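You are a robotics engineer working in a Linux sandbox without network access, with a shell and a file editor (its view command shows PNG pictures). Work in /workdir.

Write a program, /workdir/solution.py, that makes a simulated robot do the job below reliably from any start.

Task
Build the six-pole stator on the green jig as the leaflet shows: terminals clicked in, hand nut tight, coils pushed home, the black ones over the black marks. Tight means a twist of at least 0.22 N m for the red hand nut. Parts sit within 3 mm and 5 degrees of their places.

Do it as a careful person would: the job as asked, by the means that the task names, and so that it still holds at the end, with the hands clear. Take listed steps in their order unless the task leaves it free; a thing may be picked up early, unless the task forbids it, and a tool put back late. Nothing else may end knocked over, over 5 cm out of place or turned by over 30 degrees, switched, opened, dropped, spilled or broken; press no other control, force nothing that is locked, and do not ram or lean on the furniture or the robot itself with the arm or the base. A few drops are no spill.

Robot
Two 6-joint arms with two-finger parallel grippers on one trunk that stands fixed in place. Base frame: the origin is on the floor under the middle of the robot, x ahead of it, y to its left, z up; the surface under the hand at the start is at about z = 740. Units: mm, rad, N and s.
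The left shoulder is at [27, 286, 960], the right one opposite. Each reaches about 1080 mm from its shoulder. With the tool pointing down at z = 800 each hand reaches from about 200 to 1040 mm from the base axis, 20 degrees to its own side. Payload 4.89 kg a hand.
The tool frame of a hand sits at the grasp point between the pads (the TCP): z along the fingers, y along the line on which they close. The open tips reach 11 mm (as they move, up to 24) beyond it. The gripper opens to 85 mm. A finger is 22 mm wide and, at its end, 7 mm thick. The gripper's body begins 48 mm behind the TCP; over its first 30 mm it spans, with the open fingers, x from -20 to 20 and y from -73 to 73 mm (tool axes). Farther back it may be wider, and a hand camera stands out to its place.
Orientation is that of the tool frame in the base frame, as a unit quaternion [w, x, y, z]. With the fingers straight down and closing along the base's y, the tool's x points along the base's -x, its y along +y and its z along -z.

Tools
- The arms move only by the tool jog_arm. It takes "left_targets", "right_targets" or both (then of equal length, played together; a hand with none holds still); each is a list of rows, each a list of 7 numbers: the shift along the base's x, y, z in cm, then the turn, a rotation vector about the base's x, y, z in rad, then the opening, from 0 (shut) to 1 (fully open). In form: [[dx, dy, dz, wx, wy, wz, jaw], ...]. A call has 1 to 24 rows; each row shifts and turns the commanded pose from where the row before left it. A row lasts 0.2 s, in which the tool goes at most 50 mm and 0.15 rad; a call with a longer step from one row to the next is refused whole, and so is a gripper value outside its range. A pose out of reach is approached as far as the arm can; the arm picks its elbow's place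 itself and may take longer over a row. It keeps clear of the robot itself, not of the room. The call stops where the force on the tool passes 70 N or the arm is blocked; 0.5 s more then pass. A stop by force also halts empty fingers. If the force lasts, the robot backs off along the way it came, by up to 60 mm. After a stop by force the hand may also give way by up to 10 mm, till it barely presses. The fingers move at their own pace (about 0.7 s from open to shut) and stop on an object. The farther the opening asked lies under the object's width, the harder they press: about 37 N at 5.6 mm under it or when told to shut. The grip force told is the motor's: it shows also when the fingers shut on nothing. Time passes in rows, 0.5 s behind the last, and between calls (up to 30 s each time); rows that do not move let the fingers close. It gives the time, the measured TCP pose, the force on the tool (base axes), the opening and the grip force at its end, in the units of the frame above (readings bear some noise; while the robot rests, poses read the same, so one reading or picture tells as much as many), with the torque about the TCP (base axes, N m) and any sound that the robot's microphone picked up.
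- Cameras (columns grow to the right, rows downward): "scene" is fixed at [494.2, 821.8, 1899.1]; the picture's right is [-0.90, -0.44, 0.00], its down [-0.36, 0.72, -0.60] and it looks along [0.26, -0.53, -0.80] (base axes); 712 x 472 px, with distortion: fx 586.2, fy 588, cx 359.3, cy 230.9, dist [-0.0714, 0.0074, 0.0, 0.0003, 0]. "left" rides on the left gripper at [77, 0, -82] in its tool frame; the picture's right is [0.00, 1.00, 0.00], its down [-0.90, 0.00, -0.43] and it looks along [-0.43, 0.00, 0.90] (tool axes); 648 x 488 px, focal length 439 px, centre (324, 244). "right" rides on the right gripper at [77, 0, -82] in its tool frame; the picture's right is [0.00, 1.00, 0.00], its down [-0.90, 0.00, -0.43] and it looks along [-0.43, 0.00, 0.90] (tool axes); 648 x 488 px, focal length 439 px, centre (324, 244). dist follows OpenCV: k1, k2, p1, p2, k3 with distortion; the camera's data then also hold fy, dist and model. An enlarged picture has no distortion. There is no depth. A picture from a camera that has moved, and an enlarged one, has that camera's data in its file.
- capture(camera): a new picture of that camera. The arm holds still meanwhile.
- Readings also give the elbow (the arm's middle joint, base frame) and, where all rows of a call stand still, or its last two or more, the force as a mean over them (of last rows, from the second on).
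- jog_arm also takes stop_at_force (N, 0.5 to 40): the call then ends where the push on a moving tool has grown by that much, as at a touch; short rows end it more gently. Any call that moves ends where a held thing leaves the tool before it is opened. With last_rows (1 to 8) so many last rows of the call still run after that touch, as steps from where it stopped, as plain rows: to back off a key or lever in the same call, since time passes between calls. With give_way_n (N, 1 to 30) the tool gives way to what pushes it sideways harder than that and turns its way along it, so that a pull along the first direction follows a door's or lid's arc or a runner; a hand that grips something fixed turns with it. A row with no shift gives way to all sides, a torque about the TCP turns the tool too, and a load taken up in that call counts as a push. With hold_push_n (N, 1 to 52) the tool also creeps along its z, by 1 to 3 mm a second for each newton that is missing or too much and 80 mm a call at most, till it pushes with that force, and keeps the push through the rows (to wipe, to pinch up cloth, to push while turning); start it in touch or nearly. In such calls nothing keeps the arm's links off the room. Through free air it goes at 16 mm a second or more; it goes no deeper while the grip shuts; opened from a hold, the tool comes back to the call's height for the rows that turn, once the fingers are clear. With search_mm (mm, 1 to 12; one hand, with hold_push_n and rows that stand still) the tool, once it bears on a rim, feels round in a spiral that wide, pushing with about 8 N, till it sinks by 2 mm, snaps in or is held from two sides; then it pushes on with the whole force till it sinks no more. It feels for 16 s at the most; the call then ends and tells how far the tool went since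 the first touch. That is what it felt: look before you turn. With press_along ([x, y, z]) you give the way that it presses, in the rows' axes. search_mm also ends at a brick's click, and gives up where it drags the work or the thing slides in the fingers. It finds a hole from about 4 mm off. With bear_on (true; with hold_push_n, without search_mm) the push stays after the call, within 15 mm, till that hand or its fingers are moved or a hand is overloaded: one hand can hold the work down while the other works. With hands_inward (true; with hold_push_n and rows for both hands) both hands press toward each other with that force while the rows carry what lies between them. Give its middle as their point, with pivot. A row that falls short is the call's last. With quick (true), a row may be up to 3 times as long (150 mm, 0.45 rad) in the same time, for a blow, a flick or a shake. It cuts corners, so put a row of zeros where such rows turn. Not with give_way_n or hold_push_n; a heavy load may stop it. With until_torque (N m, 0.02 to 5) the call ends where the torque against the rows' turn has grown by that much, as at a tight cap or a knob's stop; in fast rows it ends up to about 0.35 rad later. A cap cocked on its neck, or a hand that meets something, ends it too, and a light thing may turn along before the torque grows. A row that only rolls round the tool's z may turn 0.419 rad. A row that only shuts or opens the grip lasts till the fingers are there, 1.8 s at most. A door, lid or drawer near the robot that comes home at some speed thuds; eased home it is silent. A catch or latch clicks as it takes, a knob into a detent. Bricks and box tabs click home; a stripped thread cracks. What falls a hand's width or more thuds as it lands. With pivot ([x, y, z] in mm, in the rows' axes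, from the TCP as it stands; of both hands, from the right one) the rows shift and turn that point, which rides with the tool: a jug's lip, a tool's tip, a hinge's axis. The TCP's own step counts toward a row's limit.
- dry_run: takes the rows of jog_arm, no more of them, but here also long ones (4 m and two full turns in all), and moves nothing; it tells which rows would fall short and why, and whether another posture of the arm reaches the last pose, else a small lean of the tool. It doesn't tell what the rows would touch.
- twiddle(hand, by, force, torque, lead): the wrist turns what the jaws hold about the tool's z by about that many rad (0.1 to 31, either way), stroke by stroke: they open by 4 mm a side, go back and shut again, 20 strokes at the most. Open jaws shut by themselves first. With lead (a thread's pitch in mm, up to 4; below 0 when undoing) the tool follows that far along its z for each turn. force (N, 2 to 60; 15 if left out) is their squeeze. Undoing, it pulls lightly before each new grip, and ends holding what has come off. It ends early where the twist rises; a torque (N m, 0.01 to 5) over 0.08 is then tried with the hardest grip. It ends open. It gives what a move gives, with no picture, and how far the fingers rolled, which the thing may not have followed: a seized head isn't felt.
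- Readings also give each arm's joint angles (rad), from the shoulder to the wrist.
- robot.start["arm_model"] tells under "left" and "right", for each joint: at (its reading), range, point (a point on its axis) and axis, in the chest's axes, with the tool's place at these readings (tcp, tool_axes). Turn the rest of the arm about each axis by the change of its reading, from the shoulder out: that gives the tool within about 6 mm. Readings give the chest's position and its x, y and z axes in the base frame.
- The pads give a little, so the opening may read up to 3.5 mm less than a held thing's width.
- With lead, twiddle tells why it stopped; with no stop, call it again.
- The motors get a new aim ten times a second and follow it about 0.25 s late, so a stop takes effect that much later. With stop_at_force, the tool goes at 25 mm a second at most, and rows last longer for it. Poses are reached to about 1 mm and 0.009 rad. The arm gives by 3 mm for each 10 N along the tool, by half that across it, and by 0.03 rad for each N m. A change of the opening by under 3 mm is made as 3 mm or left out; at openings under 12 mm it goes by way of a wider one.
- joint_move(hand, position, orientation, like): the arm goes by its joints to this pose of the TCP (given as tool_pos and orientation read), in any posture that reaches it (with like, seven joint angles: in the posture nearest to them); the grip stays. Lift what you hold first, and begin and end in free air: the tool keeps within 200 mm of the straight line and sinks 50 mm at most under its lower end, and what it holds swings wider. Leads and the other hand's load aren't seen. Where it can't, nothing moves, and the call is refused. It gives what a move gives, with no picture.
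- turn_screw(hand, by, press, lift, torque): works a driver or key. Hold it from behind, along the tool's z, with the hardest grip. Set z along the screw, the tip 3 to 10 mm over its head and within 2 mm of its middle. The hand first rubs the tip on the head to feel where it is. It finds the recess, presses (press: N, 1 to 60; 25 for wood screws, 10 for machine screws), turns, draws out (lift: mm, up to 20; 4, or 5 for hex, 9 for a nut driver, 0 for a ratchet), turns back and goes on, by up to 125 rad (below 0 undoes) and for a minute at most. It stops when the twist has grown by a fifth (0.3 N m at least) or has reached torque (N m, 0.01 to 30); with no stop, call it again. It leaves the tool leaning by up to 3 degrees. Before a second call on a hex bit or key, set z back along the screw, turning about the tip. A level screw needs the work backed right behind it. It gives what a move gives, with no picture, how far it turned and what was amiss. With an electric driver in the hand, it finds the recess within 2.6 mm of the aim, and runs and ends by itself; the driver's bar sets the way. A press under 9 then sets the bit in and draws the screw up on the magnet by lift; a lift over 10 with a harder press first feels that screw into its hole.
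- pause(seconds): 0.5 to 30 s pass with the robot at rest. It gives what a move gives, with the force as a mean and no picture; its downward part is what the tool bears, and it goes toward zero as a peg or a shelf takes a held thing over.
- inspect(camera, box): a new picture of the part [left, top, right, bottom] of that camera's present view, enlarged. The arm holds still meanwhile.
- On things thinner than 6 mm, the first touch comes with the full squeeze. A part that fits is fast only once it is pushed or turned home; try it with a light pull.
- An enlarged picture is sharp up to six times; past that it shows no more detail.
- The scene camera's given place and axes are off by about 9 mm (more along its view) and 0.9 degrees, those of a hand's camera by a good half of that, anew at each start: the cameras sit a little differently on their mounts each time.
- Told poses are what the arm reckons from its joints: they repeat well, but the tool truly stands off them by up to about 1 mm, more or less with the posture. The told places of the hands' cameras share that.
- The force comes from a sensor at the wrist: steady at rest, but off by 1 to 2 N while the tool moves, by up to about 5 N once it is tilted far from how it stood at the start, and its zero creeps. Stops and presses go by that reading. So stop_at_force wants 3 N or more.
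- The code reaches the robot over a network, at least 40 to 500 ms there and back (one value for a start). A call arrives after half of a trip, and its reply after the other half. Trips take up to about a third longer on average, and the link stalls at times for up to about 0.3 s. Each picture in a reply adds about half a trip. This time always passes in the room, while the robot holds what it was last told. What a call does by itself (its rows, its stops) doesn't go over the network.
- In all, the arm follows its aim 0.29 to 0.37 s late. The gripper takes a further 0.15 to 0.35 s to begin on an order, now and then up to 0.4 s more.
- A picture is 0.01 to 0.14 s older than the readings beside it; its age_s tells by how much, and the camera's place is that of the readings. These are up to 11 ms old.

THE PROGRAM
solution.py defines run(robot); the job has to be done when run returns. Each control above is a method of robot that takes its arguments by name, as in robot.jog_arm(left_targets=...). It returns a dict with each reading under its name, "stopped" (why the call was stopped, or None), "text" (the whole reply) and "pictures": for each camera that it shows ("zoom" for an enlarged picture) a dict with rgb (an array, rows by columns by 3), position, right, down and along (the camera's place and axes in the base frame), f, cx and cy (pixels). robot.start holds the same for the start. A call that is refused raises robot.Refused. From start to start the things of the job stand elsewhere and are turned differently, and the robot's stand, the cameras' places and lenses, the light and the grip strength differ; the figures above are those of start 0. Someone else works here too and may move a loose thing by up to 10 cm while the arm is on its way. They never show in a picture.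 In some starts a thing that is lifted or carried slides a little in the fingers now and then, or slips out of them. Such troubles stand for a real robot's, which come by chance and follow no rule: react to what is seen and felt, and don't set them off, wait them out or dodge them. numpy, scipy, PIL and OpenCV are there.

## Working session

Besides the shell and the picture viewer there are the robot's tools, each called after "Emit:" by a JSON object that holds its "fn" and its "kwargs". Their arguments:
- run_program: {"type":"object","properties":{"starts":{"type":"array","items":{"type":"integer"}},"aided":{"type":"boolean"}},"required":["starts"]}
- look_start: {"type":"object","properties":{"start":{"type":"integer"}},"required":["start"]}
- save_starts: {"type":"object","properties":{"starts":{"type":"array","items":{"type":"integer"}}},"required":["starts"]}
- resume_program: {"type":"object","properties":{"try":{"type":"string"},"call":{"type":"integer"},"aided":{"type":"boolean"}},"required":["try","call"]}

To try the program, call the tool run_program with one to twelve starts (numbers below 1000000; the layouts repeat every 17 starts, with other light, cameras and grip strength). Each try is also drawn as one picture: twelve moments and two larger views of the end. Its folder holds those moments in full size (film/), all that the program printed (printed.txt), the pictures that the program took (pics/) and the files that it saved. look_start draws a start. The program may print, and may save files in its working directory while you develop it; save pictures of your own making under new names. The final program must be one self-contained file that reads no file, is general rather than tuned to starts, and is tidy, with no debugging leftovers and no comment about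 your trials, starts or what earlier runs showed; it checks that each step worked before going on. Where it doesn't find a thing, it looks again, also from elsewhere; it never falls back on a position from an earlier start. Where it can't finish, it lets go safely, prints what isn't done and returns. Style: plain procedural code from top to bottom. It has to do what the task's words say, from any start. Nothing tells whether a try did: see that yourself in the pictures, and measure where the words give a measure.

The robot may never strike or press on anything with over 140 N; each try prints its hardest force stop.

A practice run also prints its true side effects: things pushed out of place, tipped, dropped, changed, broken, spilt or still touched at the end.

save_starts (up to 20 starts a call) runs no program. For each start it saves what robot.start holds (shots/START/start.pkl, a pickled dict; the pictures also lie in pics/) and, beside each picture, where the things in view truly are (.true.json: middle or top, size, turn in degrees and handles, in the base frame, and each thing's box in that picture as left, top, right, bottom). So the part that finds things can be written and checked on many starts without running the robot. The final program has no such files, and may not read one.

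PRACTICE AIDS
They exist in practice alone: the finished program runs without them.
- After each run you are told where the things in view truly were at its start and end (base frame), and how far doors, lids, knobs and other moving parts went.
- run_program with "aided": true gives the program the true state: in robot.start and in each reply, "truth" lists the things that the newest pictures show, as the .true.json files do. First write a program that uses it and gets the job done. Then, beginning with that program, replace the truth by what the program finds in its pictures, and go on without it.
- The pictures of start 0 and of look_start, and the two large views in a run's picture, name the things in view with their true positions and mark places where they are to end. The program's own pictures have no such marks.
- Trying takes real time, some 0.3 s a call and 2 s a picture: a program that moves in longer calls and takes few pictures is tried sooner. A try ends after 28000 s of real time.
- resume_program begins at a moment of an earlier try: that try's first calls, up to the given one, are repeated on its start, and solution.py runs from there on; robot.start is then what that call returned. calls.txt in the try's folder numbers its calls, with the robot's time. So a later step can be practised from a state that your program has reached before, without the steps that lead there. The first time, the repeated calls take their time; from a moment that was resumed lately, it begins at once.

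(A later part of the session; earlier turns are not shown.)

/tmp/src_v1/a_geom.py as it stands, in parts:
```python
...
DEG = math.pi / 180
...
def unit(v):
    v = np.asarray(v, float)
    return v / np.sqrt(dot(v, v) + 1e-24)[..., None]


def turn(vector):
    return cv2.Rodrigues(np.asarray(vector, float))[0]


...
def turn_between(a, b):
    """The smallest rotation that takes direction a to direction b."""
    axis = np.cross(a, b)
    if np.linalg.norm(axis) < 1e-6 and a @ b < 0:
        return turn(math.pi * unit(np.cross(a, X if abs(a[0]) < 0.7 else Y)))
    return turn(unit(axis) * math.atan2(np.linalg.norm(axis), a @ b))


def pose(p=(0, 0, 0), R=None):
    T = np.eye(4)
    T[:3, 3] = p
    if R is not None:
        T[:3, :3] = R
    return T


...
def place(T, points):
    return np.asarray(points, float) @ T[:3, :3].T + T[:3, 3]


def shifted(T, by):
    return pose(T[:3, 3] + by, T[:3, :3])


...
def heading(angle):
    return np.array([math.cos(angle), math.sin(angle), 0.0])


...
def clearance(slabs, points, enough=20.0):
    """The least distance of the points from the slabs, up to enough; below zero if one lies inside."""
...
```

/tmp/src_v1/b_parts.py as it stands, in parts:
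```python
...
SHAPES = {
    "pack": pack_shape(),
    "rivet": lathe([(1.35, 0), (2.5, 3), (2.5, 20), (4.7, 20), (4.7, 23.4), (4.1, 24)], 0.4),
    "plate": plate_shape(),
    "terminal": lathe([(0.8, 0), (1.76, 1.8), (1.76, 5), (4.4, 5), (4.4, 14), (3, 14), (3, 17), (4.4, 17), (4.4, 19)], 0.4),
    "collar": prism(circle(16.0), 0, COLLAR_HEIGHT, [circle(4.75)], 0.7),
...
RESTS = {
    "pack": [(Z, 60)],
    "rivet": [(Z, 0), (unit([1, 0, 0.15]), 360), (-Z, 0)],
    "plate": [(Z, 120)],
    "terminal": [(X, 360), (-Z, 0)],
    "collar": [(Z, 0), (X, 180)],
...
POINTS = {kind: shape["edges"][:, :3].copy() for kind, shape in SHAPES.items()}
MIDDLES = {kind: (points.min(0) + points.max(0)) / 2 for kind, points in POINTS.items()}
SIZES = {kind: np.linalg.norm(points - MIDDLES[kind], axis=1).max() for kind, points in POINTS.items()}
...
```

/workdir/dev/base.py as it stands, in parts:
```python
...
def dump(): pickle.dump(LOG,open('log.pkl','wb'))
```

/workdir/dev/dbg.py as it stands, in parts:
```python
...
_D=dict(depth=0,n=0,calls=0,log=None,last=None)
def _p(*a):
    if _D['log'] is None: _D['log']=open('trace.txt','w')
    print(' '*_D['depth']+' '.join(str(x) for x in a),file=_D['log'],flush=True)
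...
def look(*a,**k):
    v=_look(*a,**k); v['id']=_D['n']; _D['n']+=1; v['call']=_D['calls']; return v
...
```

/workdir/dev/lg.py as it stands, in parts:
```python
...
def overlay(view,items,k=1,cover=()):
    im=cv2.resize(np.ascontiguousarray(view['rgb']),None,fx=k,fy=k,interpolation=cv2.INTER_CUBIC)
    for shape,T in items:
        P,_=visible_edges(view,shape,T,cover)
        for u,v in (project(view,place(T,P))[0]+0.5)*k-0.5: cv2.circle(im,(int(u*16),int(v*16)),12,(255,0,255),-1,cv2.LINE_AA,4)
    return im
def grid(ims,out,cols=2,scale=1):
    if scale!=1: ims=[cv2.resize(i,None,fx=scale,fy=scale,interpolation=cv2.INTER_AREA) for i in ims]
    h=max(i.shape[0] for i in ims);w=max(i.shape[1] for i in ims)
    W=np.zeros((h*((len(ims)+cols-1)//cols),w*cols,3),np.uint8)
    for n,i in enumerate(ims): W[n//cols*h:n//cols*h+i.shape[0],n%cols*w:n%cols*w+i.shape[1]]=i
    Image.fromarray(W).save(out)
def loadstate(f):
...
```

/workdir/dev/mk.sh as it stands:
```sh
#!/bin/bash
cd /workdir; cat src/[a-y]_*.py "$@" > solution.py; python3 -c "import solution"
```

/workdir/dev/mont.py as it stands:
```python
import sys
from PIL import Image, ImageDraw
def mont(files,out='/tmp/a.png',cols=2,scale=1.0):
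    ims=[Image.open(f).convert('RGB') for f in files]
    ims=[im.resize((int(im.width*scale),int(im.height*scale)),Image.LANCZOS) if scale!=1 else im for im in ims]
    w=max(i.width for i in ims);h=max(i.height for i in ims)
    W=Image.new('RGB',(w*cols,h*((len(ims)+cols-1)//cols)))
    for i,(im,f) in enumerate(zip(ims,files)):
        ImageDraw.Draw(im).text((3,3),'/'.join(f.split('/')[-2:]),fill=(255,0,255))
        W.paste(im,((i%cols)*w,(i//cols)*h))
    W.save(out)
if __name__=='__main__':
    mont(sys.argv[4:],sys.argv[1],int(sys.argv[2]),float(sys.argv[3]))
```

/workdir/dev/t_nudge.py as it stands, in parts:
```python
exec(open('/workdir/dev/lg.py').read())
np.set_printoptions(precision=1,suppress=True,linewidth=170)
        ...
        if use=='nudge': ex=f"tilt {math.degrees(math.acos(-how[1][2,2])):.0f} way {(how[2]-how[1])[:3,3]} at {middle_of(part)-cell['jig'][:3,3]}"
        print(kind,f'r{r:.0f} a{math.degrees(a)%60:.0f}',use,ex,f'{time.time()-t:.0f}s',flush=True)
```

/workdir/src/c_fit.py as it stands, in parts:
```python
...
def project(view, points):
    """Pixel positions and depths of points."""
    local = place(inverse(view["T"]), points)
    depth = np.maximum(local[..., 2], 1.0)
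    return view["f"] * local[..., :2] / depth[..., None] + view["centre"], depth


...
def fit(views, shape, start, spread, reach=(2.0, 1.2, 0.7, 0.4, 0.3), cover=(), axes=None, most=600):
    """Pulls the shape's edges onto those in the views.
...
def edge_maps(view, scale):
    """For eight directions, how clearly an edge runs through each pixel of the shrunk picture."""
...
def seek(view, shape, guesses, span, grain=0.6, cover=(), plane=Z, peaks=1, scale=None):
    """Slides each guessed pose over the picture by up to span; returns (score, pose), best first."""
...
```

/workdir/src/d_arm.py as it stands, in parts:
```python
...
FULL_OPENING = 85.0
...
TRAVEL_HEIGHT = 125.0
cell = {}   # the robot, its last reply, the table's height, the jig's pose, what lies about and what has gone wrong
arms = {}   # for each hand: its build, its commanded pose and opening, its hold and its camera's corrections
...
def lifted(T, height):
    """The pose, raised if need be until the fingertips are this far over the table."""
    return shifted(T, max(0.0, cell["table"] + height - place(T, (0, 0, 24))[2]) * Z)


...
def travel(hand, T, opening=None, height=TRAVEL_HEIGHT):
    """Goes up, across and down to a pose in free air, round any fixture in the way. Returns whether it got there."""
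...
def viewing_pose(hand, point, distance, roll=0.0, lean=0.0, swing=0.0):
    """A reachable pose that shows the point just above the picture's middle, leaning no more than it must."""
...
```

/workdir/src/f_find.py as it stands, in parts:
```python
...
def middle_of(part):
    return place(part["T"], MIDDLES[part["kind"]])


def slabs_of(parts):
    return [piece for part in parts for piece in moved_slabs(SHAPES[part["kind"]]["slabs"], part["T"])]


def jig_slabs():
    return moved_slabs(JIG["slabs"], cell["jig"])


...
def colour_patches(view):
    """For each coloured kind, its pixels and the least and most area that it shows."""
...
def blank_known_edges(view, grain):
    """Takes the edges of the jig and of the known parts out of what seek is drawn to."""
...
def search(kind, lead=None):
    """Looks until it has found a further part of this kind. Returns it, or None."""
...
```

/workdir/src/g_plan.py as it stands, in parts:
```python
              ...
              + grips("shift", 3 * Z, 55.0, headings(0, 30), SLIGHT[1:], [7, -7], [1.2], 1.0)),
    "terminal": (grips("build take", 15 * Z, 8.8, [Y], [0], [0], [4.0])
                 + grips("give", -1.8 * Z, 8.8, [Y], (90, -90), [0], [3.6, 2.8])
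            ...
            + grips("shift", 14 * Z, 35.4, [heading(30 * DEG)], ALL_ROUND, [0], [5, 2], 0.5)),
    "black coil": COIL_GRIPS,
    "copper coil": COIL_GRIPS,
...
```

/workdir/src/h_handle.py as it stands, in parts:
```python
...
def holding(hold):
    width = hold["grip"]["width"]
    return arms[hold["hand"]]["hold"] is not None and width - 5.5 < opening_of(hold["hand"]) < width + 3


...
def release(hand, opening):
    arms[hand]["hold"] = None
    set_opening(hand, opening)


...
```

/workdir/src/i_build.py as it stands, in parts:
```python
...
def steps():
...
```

```bash
cd /workdir && cat > /tmp/s1.py <<'E'
exec(open('/workdir/dev/lg.py').read())
import os
def any_poses(kind, middle):
    most, step = {"pack": (48, 8), "plate": (60, 10), "nut": (180, 15), "rivet": (180, 15), "terminal": (180, 15)}.get(kind, (90, 15))
    period = 1 if kind in ("rivet", "terminal", "collar") else RESTS[kind][0][1]
    turns = [turn(tilt * DEG * heading(toward)) @ turn(yaw * DEG * Z) for tilt in range(0, most + 1, step)
             for toward in np.linspace(0, 2 * math.pi, 1 + round(300 / step * math.sin(tilt * DEG)), endpoint=False)
             for yaw in range(0, period, 5 if kind == "pack" else 15)]
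    return [pose(middle - R @ MIDDLES[kind], R) for R in turns]
def triangulated(views, kind, T, cover):
    shape, reach = SHAPES[kind], (1.2, 0.7, 0.4, 0.3)
    first = unit(place(T, MIDDLES[kind]) - views[0]["T"][:3, 3])
    wide = max(1.8, SIZES[kind] / 14)
    T, share = fit(views[:1], shape, T, (3, 3, SIZES[kind]/5, 0.1, 0.1, 0.1), (wide, 0.7*wide, *reach), cover, turn_between(Z, first), most=300)
    if len(views) < 2 or share < 0.4:
        return T, share*0.5
    first, second = [unit(place(T, MIDDLES[kind]) - view["T"][:3, 3]) for view in views]
    across = unit(np.cross(first, second))
    guesses = [shifted(T, first * along + across * aside) for along in np.arange(-22, 23, 1.0) for aside in (-1, 0, 1)]
    for _, P in seek(views[1], shape, guesses, 0.4, 0.6, cover)[:1]:
        axes = np.array([first, across, np.cross(first, across)]).T
        P = fit(views[1:], shape, P, (3, 1, 0.01, 0.003, 0.003, 0.003), reach, cover, axes, 300)[0]
        aside = across * ((P - T)[:3, 3] @ across)
        agreed = dict(views[1], T=shifted(views[1]["T"], -aside))
        return fit([views[0], agreed], shape, shifted(P, -aside), (2, 2, 2, 0.1, 0.1, 0.1), reach, cover)
    return T, 0.0
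def gate(view,kind,scale):
    masks={k:m for k,m,_,_ in colour_patches(view)}
    if kind in masks and kind!='black coil':
        m=cv2.morphologyEx(masks[kind].astype(np.uint8),cv2.MORPH_OPEN,np.ones((3,3),np.uint8))
        px=view['f']/project(view,cell['jig'][:3,3])[1]
        near=cv2.distanceTransform(1-m,cv2.DIST_L2,3)<px*(12 if 'coil' in kind else 2.5)
        maps=edge_maps(view,scale)
        near=cv2.resize(near.astype(np.float32),maps[0].shape[::-1],interpolation=cv2.INTER_AREA)
        for M in maps: M*=near
def stray_in(views,kind):
    middle, grain = cell["jig"][:3, 3], max(0.8, SIZES[kind] / 26)
    cover, fits = slabs_of(cell["built"]) + jig_slabs(), []
    for first,second in (views,views[::-1]):
        first=dict(first)
        scale, eye = blank_known_edges(first, grain), first["T"][:3, 3]
        gate(first,kind,scale)
        for height in (-22, 4, 30):
            guesses = any_poses(kind, middle + height * Z)
            for sc, T in seek(first, SHAPES[kind], guesses, 75+0.7*SIZES[kind], scale=scale)[:6]:
                point = place(T, MIDDLES[kind])
                R = turn_between(unit(middle + height * Z - eye), unit(point - eye)) @ T[:3, :3]
                pair=[v for v in views if v['id']==first['id']]+[second]
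                T,share=triangulated(pair, kind, pose(point - R @ MIDDLES[kind], R), cover)
                P=place(T, POINTS[kind][::3])
                fits.append((T,share,clearance(cover,P,1.0),P[:,2].min()-cell['table'],sc,first['id'],height))
    return fits
ims=[]
for a in sys.argv[2:]:
    s,n=a.split(':')
    st=loadstate(f'/workdir/runs/012_start{s}/stray/{int(n):03d}.pkl'); V=st['views']; kind=st['kind']
    t=time.time(); fits=sorted(stray_in(V,kind),key=lambda f:-f[1])
    print(a,kind,f'{time.time()-t:.0f}s')
    for T,share,c,h,sc,vid,hh in fits[:5]: print(f'   share {share:.2f} clr {c:.1f} low {h:.1f} seek {sc:.2f} v{vid} h{hh}',(place(T,MIDDLES[kind])-cell['jig'][:3,3]).round(1),T[2,:3].round(2))
    ok=[f for f in fits if f[2]>-1.5 and f[3]>-3] or fits
    for v in V:
        im=overlay(v,[(SHAPES[kind],ok[0][0])],1,slabs_of(cell['built'])+jig_slabs()); cv2.putText(im,f"{a} {kind} {ok[0][1]:.2f}",(4,20),0,.7,(255,255,0),2); ims.append(im)
grid(ims,sys.argv[1],4,0.62)
E
export OMP_NUM_THREADS=1; (python3 /tmp/s1.py /tmp/a.png 7:44 8:37 10:37 10:40 > /tmp/o1.txt 2>&1 &) ; python3 /tmp/s1.py /tmp/b.png 9:105 12:62 13:198 14:59 > /tmp/o2.txt 2>&1; sleep 45; cat /tmp/o1.txt /tmp/o2.txt
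```

```text
9:105 terminal 11s
   share 0.50 clr -5.2 low 49.4 seek 0.21 v105 h30 [-11.2   6.3  17. ] [ 0.11 -0.66  0.74]
   share 0.50 clr -3.3 low 53.6 seek 0.19 v106 h30 [-9.7 11.5 21.3] [ 0.59 -0.29  0.76]
   share 0.49 clr -1.8 low 55.3 seek 0.19 v106 h30 [-12.7  12.3  24.5] [-0.29  0.74 -0.6 ]
   share 0.48 clr -5.5 low 43.1 seek 0.20 v105 h30 [-7.  10.5 11.6] [0.44 0.25 0.86]
   share 0.44 clr -3.0 low 54.0 seek 0.20 v106 h30 [-7.2 15.6 20.6] [0.76 0.18 0.63]
12:62 rivet 12s
   share 0.57 clr -5.9 low 5.4 seek 0.21 v62 h-22 [-13.8  38.  -25.8] [ 0.3  -0.87 -0.4 ]
   share 0.56 clr -6.0 low -2.3 seek 0.12 v63 h-22 [-12.1  46.  -32.3] [-0.85 -0.05 -0.53]
   share 0.56 clr -6.0 low -4.7 seek 0.22 v62 h-22 [-10.7  41.  -36.8] [ 0.56 -0.6   0.56]
   share 0.50 clr 0.7 low 20.3 seek 0.21 v62 h-22 [-17.3  34.3  -7. ] [ 0.01 -0.38 -0.93]
   share 0.49 clr -2.3 low 9.7 seek 0.11 v63 h-22 [-13.   37.4 -26.2] [ 0.43 -0.9   0.07]
13:198 copper coil 51s
   share 0.55 clr 1.0 low 4.3 seek 0.36 v199 h-22 [109.4  99.9 -18.9] [0.88 0.12 0.46]
   share 0.54 clr 1.0 low 6.8 seek 0.35 v199 h-22 [106.1  98.8 -16. ] [ 0.85  0.51 -0.15]
   share 0.46 clr 1.0 low 18.8 seek 0.33 v198 h-22 [ 66.5 -37.3  -4.3] [-0.56 -0.83  0.01]
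   share 0.45 clr 1.0 low 17.4 seek 0.40 v198 h-22 [ 65.  -40.2  -2.9] [-0.63  0.24  0.74]
   share 0.44 clr -1.9 low 50.6 seek 0.30 v198 h30 [ 41.3 -20.3  27.1] [ 0.77 -0.63 -0.02]
14:59 rivet 19s
   share 0.59 clr -4.8 low 7.2 seek 0.21 v59 h-22 [-15.3 -42.5 -20.2] [-0.04  0.41 -0.91]
   share 0.57 clr -0.6 low 11.4 seek 0.17 v59 h4 [-16.3 -41.  -16. ] [-0.04  0.42 -0.91]
   share 0.52 clr -6.0 low -2.7 seek 0.20 v59 h-22 [-16.9 -39.3 -35.7] [-0.38  0.78  0.49]
   share 0.51 clr -5.9 low -6.2 seek 0.19 v59 h-22 [-10.9 -47.3 -34.6] [-0.64 -0.2  -0.74]
   share 0.50 clr 1.0 low 21.1 seek 0.17 v59 h4 [-17.2 -36.2  -7.2] [-0.63 -0.14 -0.76]
```

```bash
sleep 20; cat /tmp/o1.txt
```

```text
(no output)
```

View /tmp/a.png

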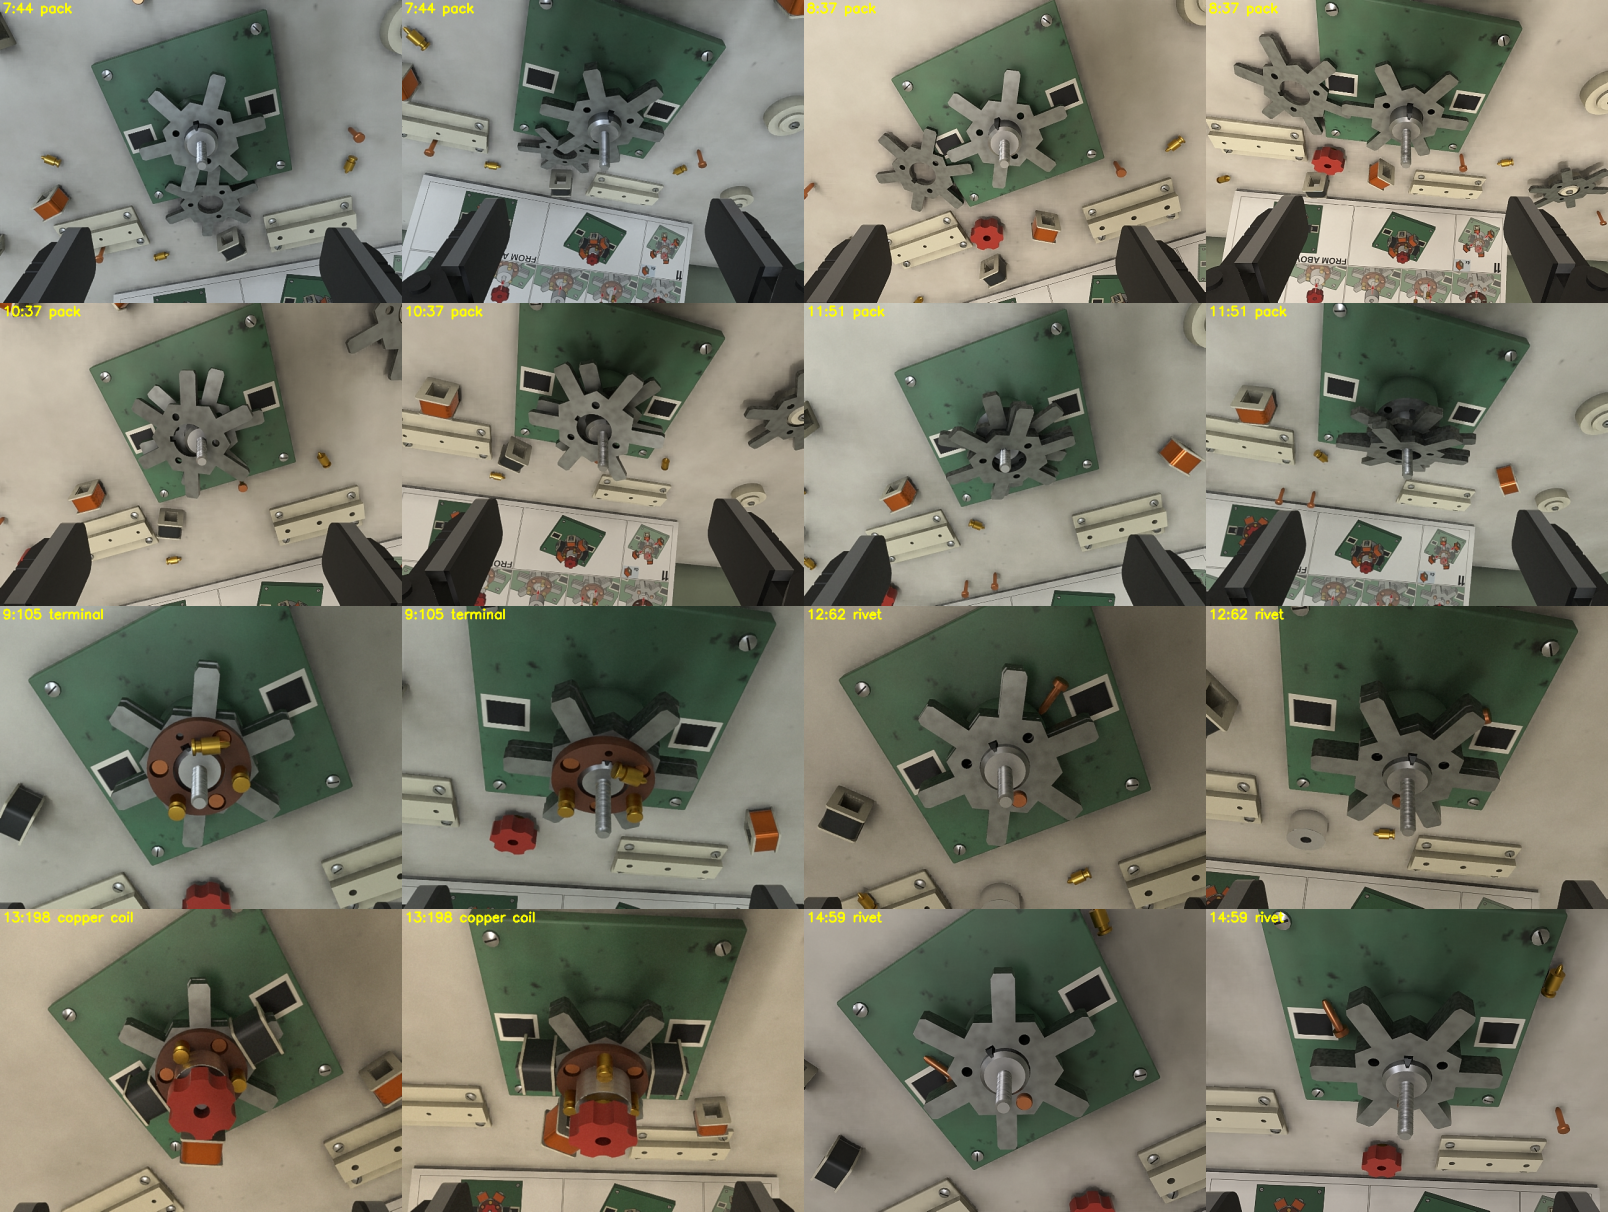

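```bash
while pgrep -f s1.py >/dev/null; do sleep 3; done; cat /tmp/o1.txt
```

```text
7:44 pack 39s
   share 0.65 clr 1.0 low -21.8 seek 0.51 v45 h-22 [201.6 107.8 -33.2] [-0.26  0.43  0.86]
   share 0.64 clr 1.0 low -21.5 seek 0.51 v45 h-22 [201.6 109.5 -33.1] [-0.34  0.37  0.86]
   share 0.49 clr 1.0 low -12.8 seek 0.50 v45 h-22 [194.7 101.2 -27.1] [-0.28  0.35  0.89]
   share 0.46 clr 1.0 low -23.4 seek 0.24 v44 h-22 [142.5  77.7 -35.3] [-0.48  0.24  0.85]
   share 0.40 clr 1.0 low 2.5 seek 0.51 v45 h4 [165.2 -98.2  -8.7] [-0.49 -0.15  0.86]
8:37 pack 48s
   share 0.92 clr -0.2 low -0.2 seek 0.28 v37 h-22 [ 17.9 -98.9 -29.7] [0.05 0.15 0.99]
   share 0.92 clr -0.2 low -0.2 seek 0.26 v37 h-22 [ 17.9 -98.9 -29.7] [0.05 0.15 0.99]
   share 0.52 clr -1.3 low -4.1 seek 0.27 v37 h-22 [  18.4 -100.3  -30.6] [-0.06  0.21  0.98]
   share 0.49 clr 1.0 low 43.3 seek 0.58 v38 h30 [98.5 10.8 29.2] [-0.43  0.23  0.87]
   share 0.46 clr 1.0 low 7.9 seek 0.58 v38 h4 [169.7  29.6  -4.6] [-0.48  0.07  0.87]
10:37 pack 45s
   share 0.57 clr 1.0 low -14.5 seek 0.53 v38 h-22 [205.   60.4 -27. ] [-0.48  0.    0.88]
   share 0.55 clr 1.0 low -13.9 seek 0.54 v38 h-22 [203.9  86.7 -26.4] [-0.28  0.39  0.88]
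   share 0.43 clr 1.0 low -15.5 seek 0.54 v38 h-22 [208.7  67.5 -30.1] [-0.31  0.32  0.9 ]
   share 0.43 clr 1.0 low -16.1 seek 0.54 v38 h-22 [211.4  61.6 -31.7] [-0.36  0.26  0.9 ]
   share 0.43 clr 1.0 low -14.7 seek 0.53 v38 h-22 [206.9  57.1 -28.9] [-0.25  0.37  0.9 ]
10:40 pack 51s
   share 0.61 clr 1.0 low 4.6 seek 0.30 v40 h4 [193.5  62.5  -8.7] [-0.46  0.13  0.88]
   share 0.60 clr 1.0 low 5.3 seek 0.30 v40 h4 [186.7  68.3 -10.1] [-0.31  0.3   0.9 ]
   share 0.60 clr 1.0 low 9.2 seek 0.33 v40 h4 [189.8  67.5  -5.9] [-0.42  0.19  0.89]
   share 0.55 clr 1.0 low -20.7 seek 0.63 v41 h-22 [212.6 -65.3 -35.4] [-0.39  0.26  0.88]
   share 0.53 clr 1.0 low 5.1 seek 0.31 v40 h4 [192.8  72.4  -9.7] [-0.43  0.17  0.89]
```

```bash
cd /workdir && cat > /tmp/s2.py <<'E'
src=open('/tmp/s1.py').read().split('def stray_in')[0]
exec(src)
seeds={'9:105':(-9,8,24),'12:62':(-15,40,-24),'13:198':(55,-33,-14),'14:59':(-16,-41,-22),'10:37':(0,0,20),'7:44':(72,-35,-28),'8:37':(18,-99,-30)}
ims=[];out={}
for a in sys.argv[2:]:
    s,n=a.split(':')
    st=loadstate(f'/workdir/runs/012_start{s}/stray/{int(n):03d}.pkl'); V=st['views']; kind=st['kind']
    cover=slabs_of(cell['built'])+jig_slabs(); seed=cell['jig'][:3,3]+seeds[a]
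    t=time.time(); G=any_poses(kind,seed)
    res=seek(V[0],SHAPES[kind],G,0.5*SIZES[kind]+6,SIZES[kind]/12,cover)
    t1=time.time()-t
    fits=[(*triangulated(V,kind,T,cover),i,sc) for i,(sc,T) in enumerate(res[:80])]
    fits.sort(key=lambda f:-f[1])
    print(a,kind,len(G),f'{t1:.0f}s {time.time()-t:.0f}s top score {res[0][0]:.2f}')
    for T,share,i,sc in fits[:6]: print(f'   share {share:.2f} rank {i} seek {sc:.2f}',(place(T,MIDDLES[kind])-cell['jig'][:3,3]).round(1),T[2,:3].round(2))
    for v in V:
        im=overlay(v,[(SHAPES[kind],fits[0][0])],1,cover); cv2.putText(im,f"{a} {kind} {fits[0][1]:.2f}",(4,20),0,.7,(255,255,0),2); ims.append(im)
    pickle.dump(fits[0][0],open(f'/tmp/true_{s}_{n}.pkl','wb'))
grid(ims,sys.argv[1],4,0.62)
E
export OMP_NUM_THREADS=1; (python3 /tmp/s2.py /tmp/a.png 7:44 8:37 10:37 > /tmp/o1.txt 2>&1 &) ; python3 /tmp/s2.py /tmp/b.png 9:105 12:62 13:198 14:59 > /tmp/o2.txt 2>&1; while pgrep -f s2.py >/dev/null; do sleep 2; done; cat /tmp/o1.txt /tmp/o2.txt; python3 dev/mont.py /tmp/c.png 1 1 /tmp/a.png /tmp/b.png
```

```text
7:44 pack 1308 6s 11s top score 0.29
   share 0.39 rank 77 seek 0.25 [121.7 -29.9 -37.1] [-0.52  0.51  0.69]
   share 0.38 rank 50 seek 0.25 [117.6 -10.4 -26.1] [-0.68  0.29  0.68]
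   share 0.32 rank 51 seek 0.25 [ 98.8 -77.5 -28.5] [-0.58  0.48  0.66]
   share 0.20 rank 16 seek 0.27 [ 99.1 -57.2 -26.4] [-0.25  0.69  0.68]
   share 0.20 rank 61 seek 0.25 [ 97.6 -33.7 -23.2] [-0.3   0.66  0.69]
   share 0.20 rank 26 seek 0.26 [ 90.7 -30.7 -29.1] [-0.45  0.61  0.65]
8:37 pack 1308 5s 28s top score 0.31
   share 0.92 rank 71 seek 0.26 [ 17.9 -98.9 -29.7] [0.05 0.15 0.99]
   share 0.92 rank 75 seek 0.25 [ 17.9 -98.9 -29.7] [0.05 0.15 0.99]
   share 0.70 rank 77 seek 0.25 [ 18.2 -99.4 -29.8] [0.03 0.14 0.99]
   share 0.62 rank 44 seek 0.27 [ 18.  -99.1 -30.3] [-0.03  0.18  0.98]
   share 0.45 rank 29 seek 0.27 [  52.2 -111.6  -44.4] [-0.29  0.71  0.65]
   share 0.45 rank 12 seek 0.29 [  50.  -111.3  -41. ] [-0.38  0.63  0.68]
10:37 pack 1308 7s 12s top score 0.29
   share 0.79 rank 44 seek 0.24 [-3.9 -7.8 19. ] [0.29 0.1  0.95]
   share 0.19 rank 77 seek 0.23 [-5.2  1.6 21.9] [-0.26 -0.28  0.92]
   share 0.19 rank 79 seek 0.23 [-2.   1.3 15.7] [0.69 0.23 0.68]
   share 0.17 rank 24 seek 0.24 [-4.5 -2.9 14.2] [-0.26 -0.31  0.92]
   share 0.17 rank 64 seek 0.23 [-4.6 -2.5 15.5] [-0.16 -0.23  0.96]
   share 0.17 rank 52 seek 0.23 [-4.2 -2.8 16.5] [0.7  0.17 0.7 ]
9:105 terminal 163 1s 29s top score 0.39
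   share 0.62 rank 18 seek 0.31 [ 2.8  3.9 14.3] [0.31 0.44 0.84]
   share 0.60 rank 1 seek 0.36 [ 1.9 -1.6 14. ] [ 0.23 -0.17  0.96]
   share 0.59 rank 0 seek 0.39 [ 8.6  1.9 12.8] [ 0.58 -0.35  0.74]
   share 0.58 rank 44 seek 0.28 [ 0.3  2.1 12.6] [0.02 0.27 0.96]
   share 0.58 rank 50 seek 0.28 [-12.   16.9  19.3] [0.48 0.2  0.86]
   share 0.58 rank 60 seek 0.27 [ 5.2  1.4 16.2] [0.67 0.19 0.72]
12:62 rivet 163 1s 24s top score 0.49
   share 0.86 rank 3 seek 0.39 [ -1.2  46.9 -33.7] [-0.97  0.    0.25]
   share 0.72 rank 49 seek 0.28 [ -0.3  47.  -30.2] [-1.    0.08  0.  ]
   share 0.69 rank 28 seek 0.31 [-17.7  45.3 -28.5] [-0.22 -0.15 -0.96]
   share 0.67 rank 21 seek 0.32 [-14.3  41.6 -30.7] [-0.44  0.21 -0.87]
   share 0.66 rank 14 seek 0.33 [-17.9  41.1 -28.8] [-0.23  0.16 -0.96]
   share 0.64 rank 19 seek 0.32 [-14.   37.1 -23.6] [ 0.27 -0.81 -0.51]
13:198 copper coil 1104 6s 48s top score 0.63
   share 0.60 rank 0 seek 0.63 [ 76.9 -44.  -21.1] [-0.48 -0.18  0.86]
   share 0.51 rank 1 seek 0.60 [ 68.2 -39.4  -4.7] [0.58 0.81 0.03]
   share 0.48 rank 7 seek 0.57 [ 62.  -38.3  -0.5] [-0.55  0.83 -0.11]
   share 0.43 rank 8 seek 0.57 [ 63.6 -38.4   0.2] [-0.58 -0.62  0.53]
   share 0.43 rank 30 seek 0.51 [ 77.2 -52.3 -27.3] [-0.53  0.67  0.52]
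   share 0.42 rank 2 seek 0.59 [ 73.4 -44.8 -22.2] [-0.73 -0.63  0.27]
14:59 rivet 163 1s 47s top score 0.50
   share 0.95 rank 62 seek 0.29 [ -8.2 -45.  -29.5] [ 0.76  0.42 -0.5 ]
   share 0.85 rank 44 seek 0.33 [-10.9 -45.1 -27.3] [ 0.57  0.46 -0.68]
   share 0.76 rank 32 seek 0.36 [ -8.6 -42.7 -26.6] [-0.42 -0.52  0.74]
   share 0.74 rank 36 seek 0.35 [-10.4 -62.  -29.9] [-0.    0.97 -0.24]
   share 0.73 rank 68 seek 0.28 [ -8.6 -44.7 -28.3] [ 0.9   0.31 -0.3 ]
   share 0.71 rank 34 seek 0.36 [-11.7 -43.2 -25.7] [ 0.33  0.43 -0.84]
```

View /tmp/c.png

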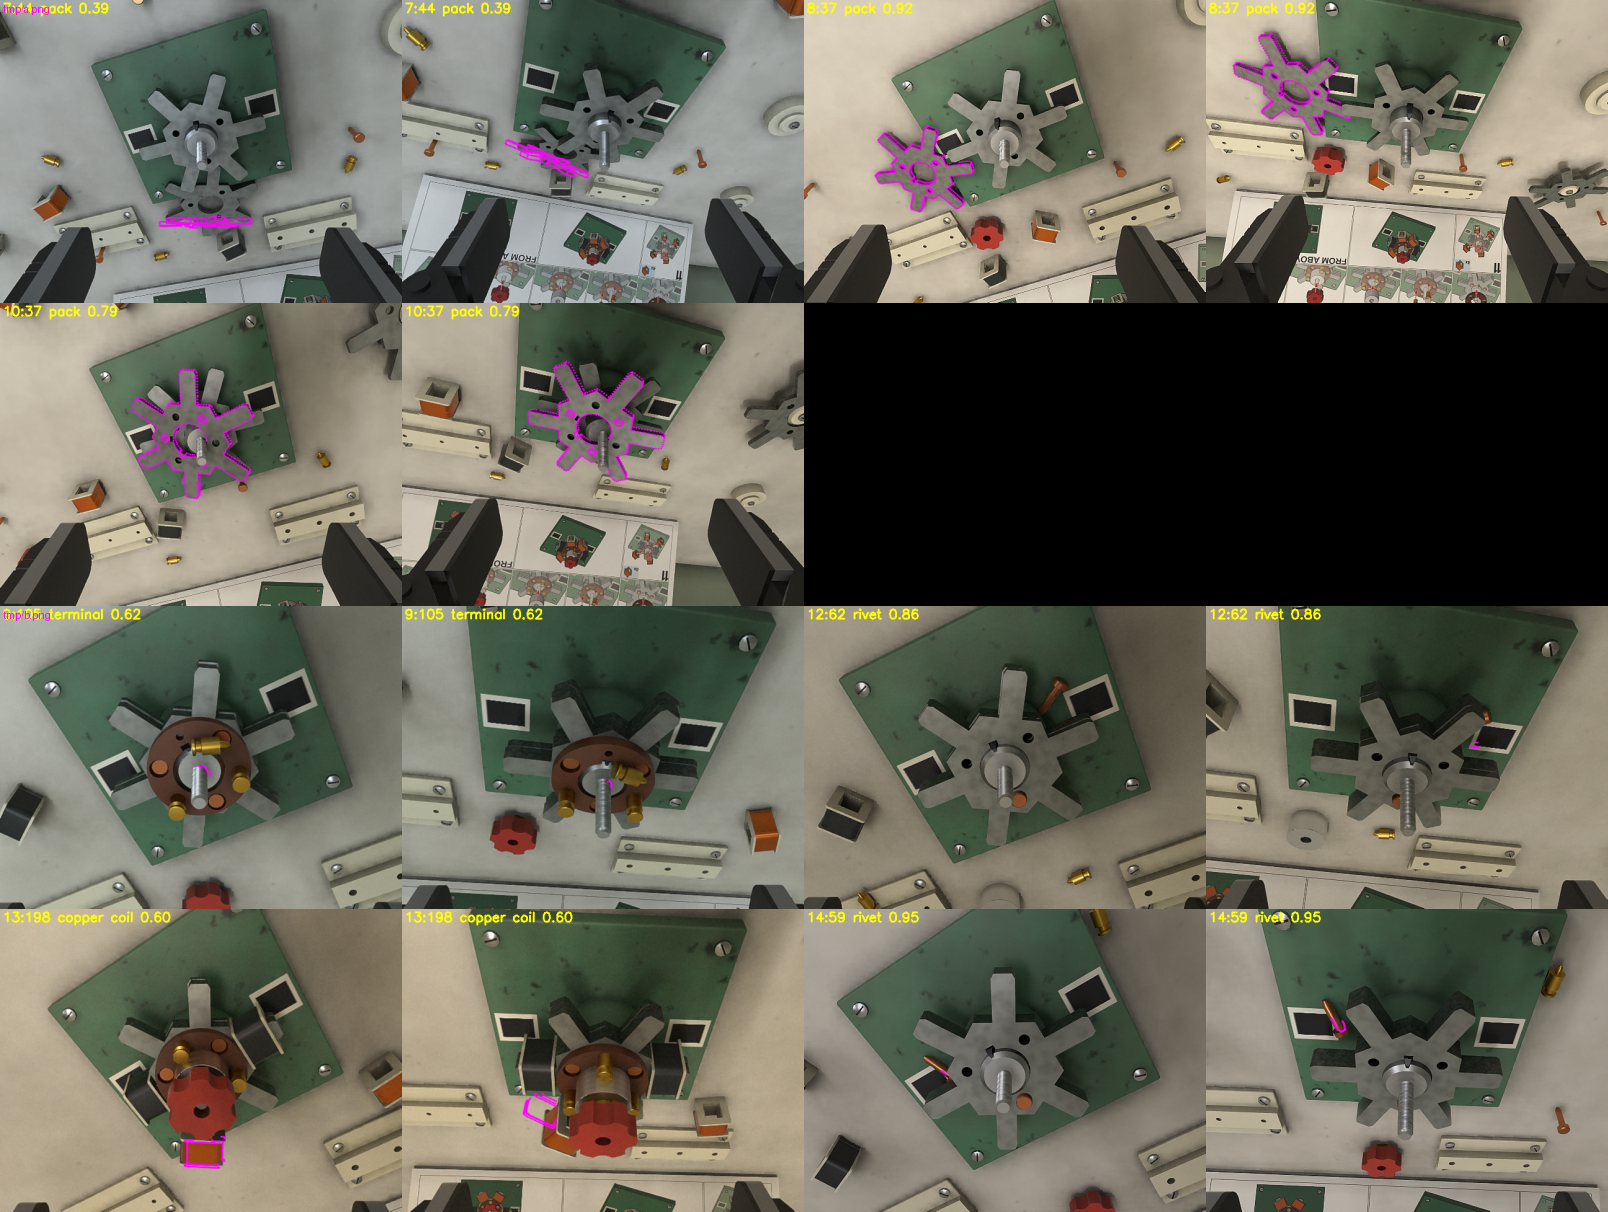

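```bash
cd /workdir && cat > dev/collect.py <<'E'

# dev only: drops parts over the jig and saves views before and after
import random as _rd, re as _re
class _Dropped(Exception): pass
def _views():
    V=[]
    for roll in (-2.1,0.0,2.1):
        T=viewing_pose("left",cell['jig'][:3,3],280,roll)
        if T is not None and travel("left",T,FULL_OPENING): V.append(look("left"))
    return [{k:v[k] for k in('rgb','f','centre','hand','tool','T','id')} for v in V]
_slide=slide_in; _do_step=do_step; _C=dict(drop=False)
def slide_in(step,hold):
    if not _C['drop']: return _slide(step,hold)
    hand=hold['hand']; T=lifted(hold['T']@hold['grip']['G'],TRAVEL_HEIGHT)
    T=shifted(T,_rd.uniform(0,45)*heading(_rd.uniform(0,6.3)))
    if travel(hand,T) and holding(hold):
        _p('! dropping',step['kind'],(place(T,(0,0,20))-cell['jig'][:3,3]).round())
        release(hand,hold['grip']['width']+8)
    arms[hand]['hold']=None
    raise _Dropped()
def do_step(step):
    if 'N' not in _C:
        _rd.seed(int(cell['jig'][0,3]*1000)); m=_re.search(r'start(\d+)',_os.getcwd()); print(_os.getcwd())
        plan_=[(0,1),(1,2),(2,1),(3,4),(3,4),(6,4),(7,5),(7,5),(10,4),(12,6),(12,6),(14,4)]
        _C['N'],_C['left']=plan_[int(m[1])%12] if m else _rd.choice(plan_)
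    if len(cell['built'])<_C['N']: return _do_step(step)
    strip=lambda L:[{k:v for k,v in p.items() if k!='seen'} for p in L]
    _C['drop']=True; before=_views(); _os.makedirs('stray',exist_ok=True)
    for n,s in enumerate(steps()[_C['N']:_C['N']+_C['left']]):
        try: _do_step(s)
        except _Dropped: pass
        cell['lead']=None
        after=_views(); tr=cell['robot'].capture(camera='scene').get('truth')
        _pk.dump(dict(kind=s['kind'],before=before,views=after,truth=tr,jig=cell['jig'],table=cell['table'],built=strip(cell['built']),parts=strip(cell['parts']),fix=_D.get('fix'),arms=arms),open(f"stray/d{n}.pkl",'wb'))
        before=after
        cell['parts']=[p for p in cell['parts'] if math.dist(middle_of(p)[:2],cell['jig'][:2,3])>85]
    return False
E
dev/mk.sh dev/dbg.py dev/collect.py
```

```text
(no output)
```

Emit:
{"fn": "run_program", "kwargs": {"starts": [0,1,2,3,4,5,6,7,8,9,10,11], "aided": true}}

```text
start 0: the simulator could not run this start; take another

start 1: the simulator could not run this start; take another

start 2: the simulator could not run this start; take another

start 3: the simulator could not run this start; take another

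start 4: the simulator could not run this start; take another

start 5: the simulator could not run this start; take another

start 6: the simulator could not run this start; take another

start 7: the simulator could not run this start; take another

start 8: the simulator could not run this start; take another

start 9: the simulator could not run this start; take another

start 10: the simulator could not run this start; take another

start 11: the simulator could not run this start; take another
```

```bash
cd /workdir; ls -d runs/013* 2>/dev/null; ls -la runs/013_start0 2>/dev/null; df -h /workdir /tmp | cat; du -sh runs; free -m
```

```text
runs/013_start0
runs/013_start1
runs/013_start10
runs/013_start11
runs/013_start2
runs/013_start3
runs/013_start4
runs/013_start5
runs/013_start6
runs/013_start7
runs/013_start8
runs/013_start9
total 116
drwxr-xr-x  4 agent agent  4096 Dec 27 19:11 .
drwxr-xr-x 53 agent agent  4096 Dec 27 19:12 ..
drwxr-xr-x  2 agent agent  4096 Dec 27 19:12 .link
drwxr-xr-x  2 agent agent  4096 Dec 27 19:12 pics
-rw-r--r--  1 agent agent     0 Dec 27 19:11 printed.txt
-rw-r--r--  1 agent agent 95867 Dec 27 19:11 solution.py
-rw-r--r--  1 agent agent   298 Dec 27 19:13 trace.txt
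Filesystem      Size  Used Avail Use% Mounted on
/dev/vda        252G  3.6G   78G   5% /
/dev/vda        252G  3.6G   78G   5% /
2.1G	runs
               total        used        free      shared  buff/cache   available
Mem:            3984         313        3732          13         124        3670
Swap:              0           0           0
```

```bash
cd /workdir && for s in 0 5 11; do cat runs/013_start$s/trace.txt; ls -la runs/013_start$s/pics | tail -3; done; ps aux | head -30 | cut -c1-160
```

```text
> locate_jig t=0.0 call=0
< locate_jig True cpu5
> survey t=73.2 call=34
 fixture JIG [820.99 100.77 780.85] r[  0.   0. -90.]
 fixture LEAFLET [1041.22  186.23  741.07] r[-0.   0.  -2.2]
 fixture RACK [925.6  -48.91 740.73] r[ 0.  -0.   0.1]
 fixture RACK [981.18 186.18 740.89] r[-0.  -0.   0.1]
-rw-r--r-- 1 agent agent 417124 Jan  1  1970 062_right.png
-rw-r--r-- 1 agent agent    197 Jan  1  1970 065_right.json
-rw-r--r-- 1 agent agent 408990 Jan  1  1970 065_right.png
> locate_jig t=0.0 call=0
< locate_jig True cpu5
> survey t=80.9 call=34
 fixture JIG [721.1  151.26 780.89] r[  0.    0.  -89.9]
 fixture LEAFLET [933.81 205.32 741.37] r[ 0.  -0.   3.5]
 fixture RACK [826.16   1.3  740.42] r[ 0. -0.  0.]
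 fixture RACK [881.32 236.53 741.27] r[ 0.   0.  -0.1]
-rw-r--r-- 1 agent agent 466049 Jan  1  1970 065_right.png
-rw-r--r-- 1 agent agent    197 Jan  1  1970 068_right.json
-rw-r--r-- 1 agent agent 457640 Jan  1  1970 068_right.png
> locate_jig t=0.0 call=0
< locate_jig True cpu4
> survey t=71.8 call=34
 fixture JIG [719.27 199.17 780.96] r[ -0.  -0. -90.]
 fixture LEAFLET [947.03 170.64 741.42] r[-0.  -0.  -0.2]
 fixture RACK [824.06  49.   740.49] r[ 0. -0.  0.]
 fixture RACK [879.47 284.13 740.95] r[ 0. -0. -0.]
-rw-r--r-- 1 agent agent 407337 Jan  1  1970 063_right.png
-rw-r--r-- 1 agent agent    197 Jan  1  1970 066_right.json
-rw-r--r-- 1 agent agent 396239 Jan  1  1970 066_right.png
USER       PID %CPU %MEM    VSZ   RSS TTY      STAT START   TIME COMMAND
root         1  0.5  0.2  62440 11844 ?        S<Ll 16:17   1:04 /process_api --firecracker-init --addr 0.0.0.0:2024 --max-ws-buffer-size 32768 --block-local-co
root         2  0.0  0.0      0     0 ?        S    16:17   0:00 [kthreadd]
root         3  0.0  0.0      0     0 ?        S    16:17   0:00 [pool_workqueue_release]
root         4  0.0  0.0      0     0 ?        I<   16:17   0:00 [kworker/R-rcu_gp]
root         5  0.0  0.0      0     0 ?        I<   16:17   0:00 [kworker/R-sync_wq]
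root         6  0.0  0.0      0     0 ?        I<   16:17   0:00 [kworker/R-kvfree_rcu_reclaim]
root         7  0.0  0.0      0     0 ?        I<   16:17   0:00 [kworker/R-slub_flushwq]
root         8  0.0  0.0      0     0 ?        I<   16:17   0:00 [kworker/R-netns]
root        10  0.0  0.0      0     0 ?        I<   16:17   0:00 [kworker/0:0H-kblockd]
root        13  0.0  0.0      0     0 ?        I<   16:17   0:00 [kworker/R-mm_percpu_wq]
root        14  0.0  0.0      0     0 ?        S    16:17   0:00 [ksoftirqd/0]
root        15  0.0  0.0      0     0 ?        I    16:17   0:04 [rcu_preempt]
root        16  0.0  0.0      0     0 ?        S    16:17   0:00 [rcu_exp_par_gp_kthread_worker/0]
root        17  0.0  0.0      0     0 ?        S    16:17   0:00 [rcu_exp_gp_kthread_worker]
root        18  0.0  0.0      0     0 ?        S    16:17   0:00 [migration/0]
root        19  0.0  0.0      0     0 ?        I<   16:17   0:00 [kworker/R-vmap_drain]
root        20  0.0  0.0      0     0 ?        I<   16:17   0:00 [kworker/R-vmap_drain_helpers]
root        21  0.0  0.0      0     0 ?        S    16:17   0:00 [cpuhp/0]
root        22  0.0  0.0      0     0 ?        S    16:17   0:00 [cpuhp/1]
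root        23  0.0  0.0      0     0 ?        S    16:17   0:01 [migration/1]
root        24  0.0  0.0      0     0 ?        S    16:17   0:00 [ksoftirqd/1]
root        26  0.0  0.0      0     0 ?        I<   16:17   0:02 [kworker/1:0H-kblockd]
root        27  0.0  0.0      0     0 ?        S    16:17   0:00 [kdevtmpfs]
root        28  0.0  0.0      0     0 ?        I<   16:17   0:00 [kworker/R-inet_frag_wq]
root        29  0.0  0.0      0     0 ?        I    16:17   0:00 [rcu_tasks_kthread]
root        30  0.0  0.0      0     0 ?        I    16:17   0:00 [rcu_tasks_rude_kthread]
root        31  0.0  0.0      0     0 ?        I<   16:17   0:00 [kworker/R-cgroup_pidlist_destroy]
root        32  0.0  0.0      0     0 ?        S    16:17   0:00 [kauditd]
root        33  0.0  0.0      0     0 ?        S<   16:17   0:00 [pr/ttyS0]
```

```bash
cd /workdir && (dmesg 2>&1 | tail -8 | cut -c1-200); for s in 0 1 2 3 4 5 6 7 8 9 10 11; do echo -n "$s: $(stat -c %y runs/013_start$s/trace.txt | cut -c12-19) $(tail -1 runs/013_start$s/trace.txt | cut -c1-60) | "; ls -la --time-style=full-iso runs/013_start$s/.link | tail -n +4 | wc -l; done; cat dev/t_find.py | head -30; /usr/bin/time -v python3 -c "import solution" 2>&1 | grep -E "Maximum res|Elapsed"
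```

```text
bash: line 98: dmesg: command not found
0: 19:13:28  fixture RACK [981.18 186.18 740.89] r[-0.  -0.   0.1] | 105
1: 19:14:15  fixture RACK [830.58  82.97 741.52] r[-0. -0.  0.] | 105
2: 19:14:04  fixture RACK [878.89 135.6  740.12] r[ 0.  -0.   0.1] | 105
3: 19:14:09  fixture RACK [829.47  85.84 741.29] r[ 0.  -0.  -0.1] | 105
4: 19:14:05  fixture RACK [ 825.56 -100.93  740.63] r[ 0.  -0.  -0.1] | 105
5: 19:13:50  fixture RACK [881.32 236.53 741.27] r[ 0.   0.  -0.1] | 105
6: 19:13:47  fixture RACK [ 875.48 -151.5   740.88] r[ 0.  -0.  -0.1] | 105
7: 19:13:29  fixture RACK [923.26  51.   740.05] r[-0.  -0.   0.1] | 105
8: 19:13:26  fixture RACK [931.07 186.84 741.26] r[-0.  -0.  -0.1] | 105
9: 19:13:25  fixture RACK [780.37 236.07 740.65] r[-0.  -0.  -0.1] | 105
10: 19:13:42  fixture RACK [979.78 234.01 741.  ] r[-0.  -0.   0.1] | 105
11: 19:13:47  fixture RACK [879.47 284.13 740.95] r[ 0. -0. -0.] | 105
exec(open('/workdir/dev/lg.py').read())
np.set_printoptions(precision=1,suppress=True,linewidth=170)
N={'lamination pack':'pack','copper rivet':'rivet','terminal plate':'plate','clamp collar':'collar','brass terminal':'terminal','red hand nut':'nut'}
ims=[]
for s in map(int,sys.argv[1:]):
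    d=loadlog(s); things=list({(t['name'],tuple(t['centre'])):t for t in d['truth']}.values()); V=d['survey']
    cell.update(table=d['Jl'][2,3]-40,jig=d['Jl'],parts=[],fixtures=[],built=[])
    for v in V:
        if v['hand']=='right': v['T']=shifted(v['T'],(d['Jl']-d['Jr'])[:3,3])
    added=[]; 
    def add_fixture(shape,T): added.append((shape,T)); cell['fixtures']+=moved_slabs(shape['slabs'],T)
    t0=time.time(); find_fixtures(V); t1=time.time()
    print(s,'fix',[('L' if sh is LEAFLET else 'R',(T[:2,3]-d['Jl'][:2,3]).round().tolist(),round(math.degrees(math.atan2(T[1,0],T[0,0])))) for sh,T in added[1:]],f'{t1-t0:.1f}s')
    log=[]
    for v in V:
        log+=parts_in(v,SHAPES) if 0 else []
        notice(v,SHAPES)
    out=[]; used=set()
    for p in cell['parts']:
        m=middle_of(p); c=[(np.linalg.norm(np.array(t['centre'])-m),i) for i,t in enumerate(things) if N.get(t['name'],t['name'])==p['kind']]
        if c and min(c)[0]<12:
            used.add(min(c)[1]); tl=math.degrees(math.acos(p['T'][2,2])); t=things[min(c)[1]]
            if min(c)[0]>4 or abs(tl-t['tilt'])>20 or p['share']<0.65: out.append(f"({p['kind']} d{min(c)[0]:.0f} tilt{tl:.0f}/{t['tilt']} s{p['share']:.2f})")
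        else: out.append(f"EXTRA {p['kind']} {m} s{p['share']:.2f}")
    out+=[f"MISS {t['name']} {t['centre']}" for i,t in enumerate(things) if i not in used]
    print('   ',f'{time.time()-t1:.1f}s',len(cell['parts']),'; '.join(out))
    ims+=[overlay(V[k],added+[(SHAPES[p['kind']],p['T']) for p in cell['parts']]) for k in(3,4,7)]
grid(ims[:12],'/tmp/a.png',3)
```

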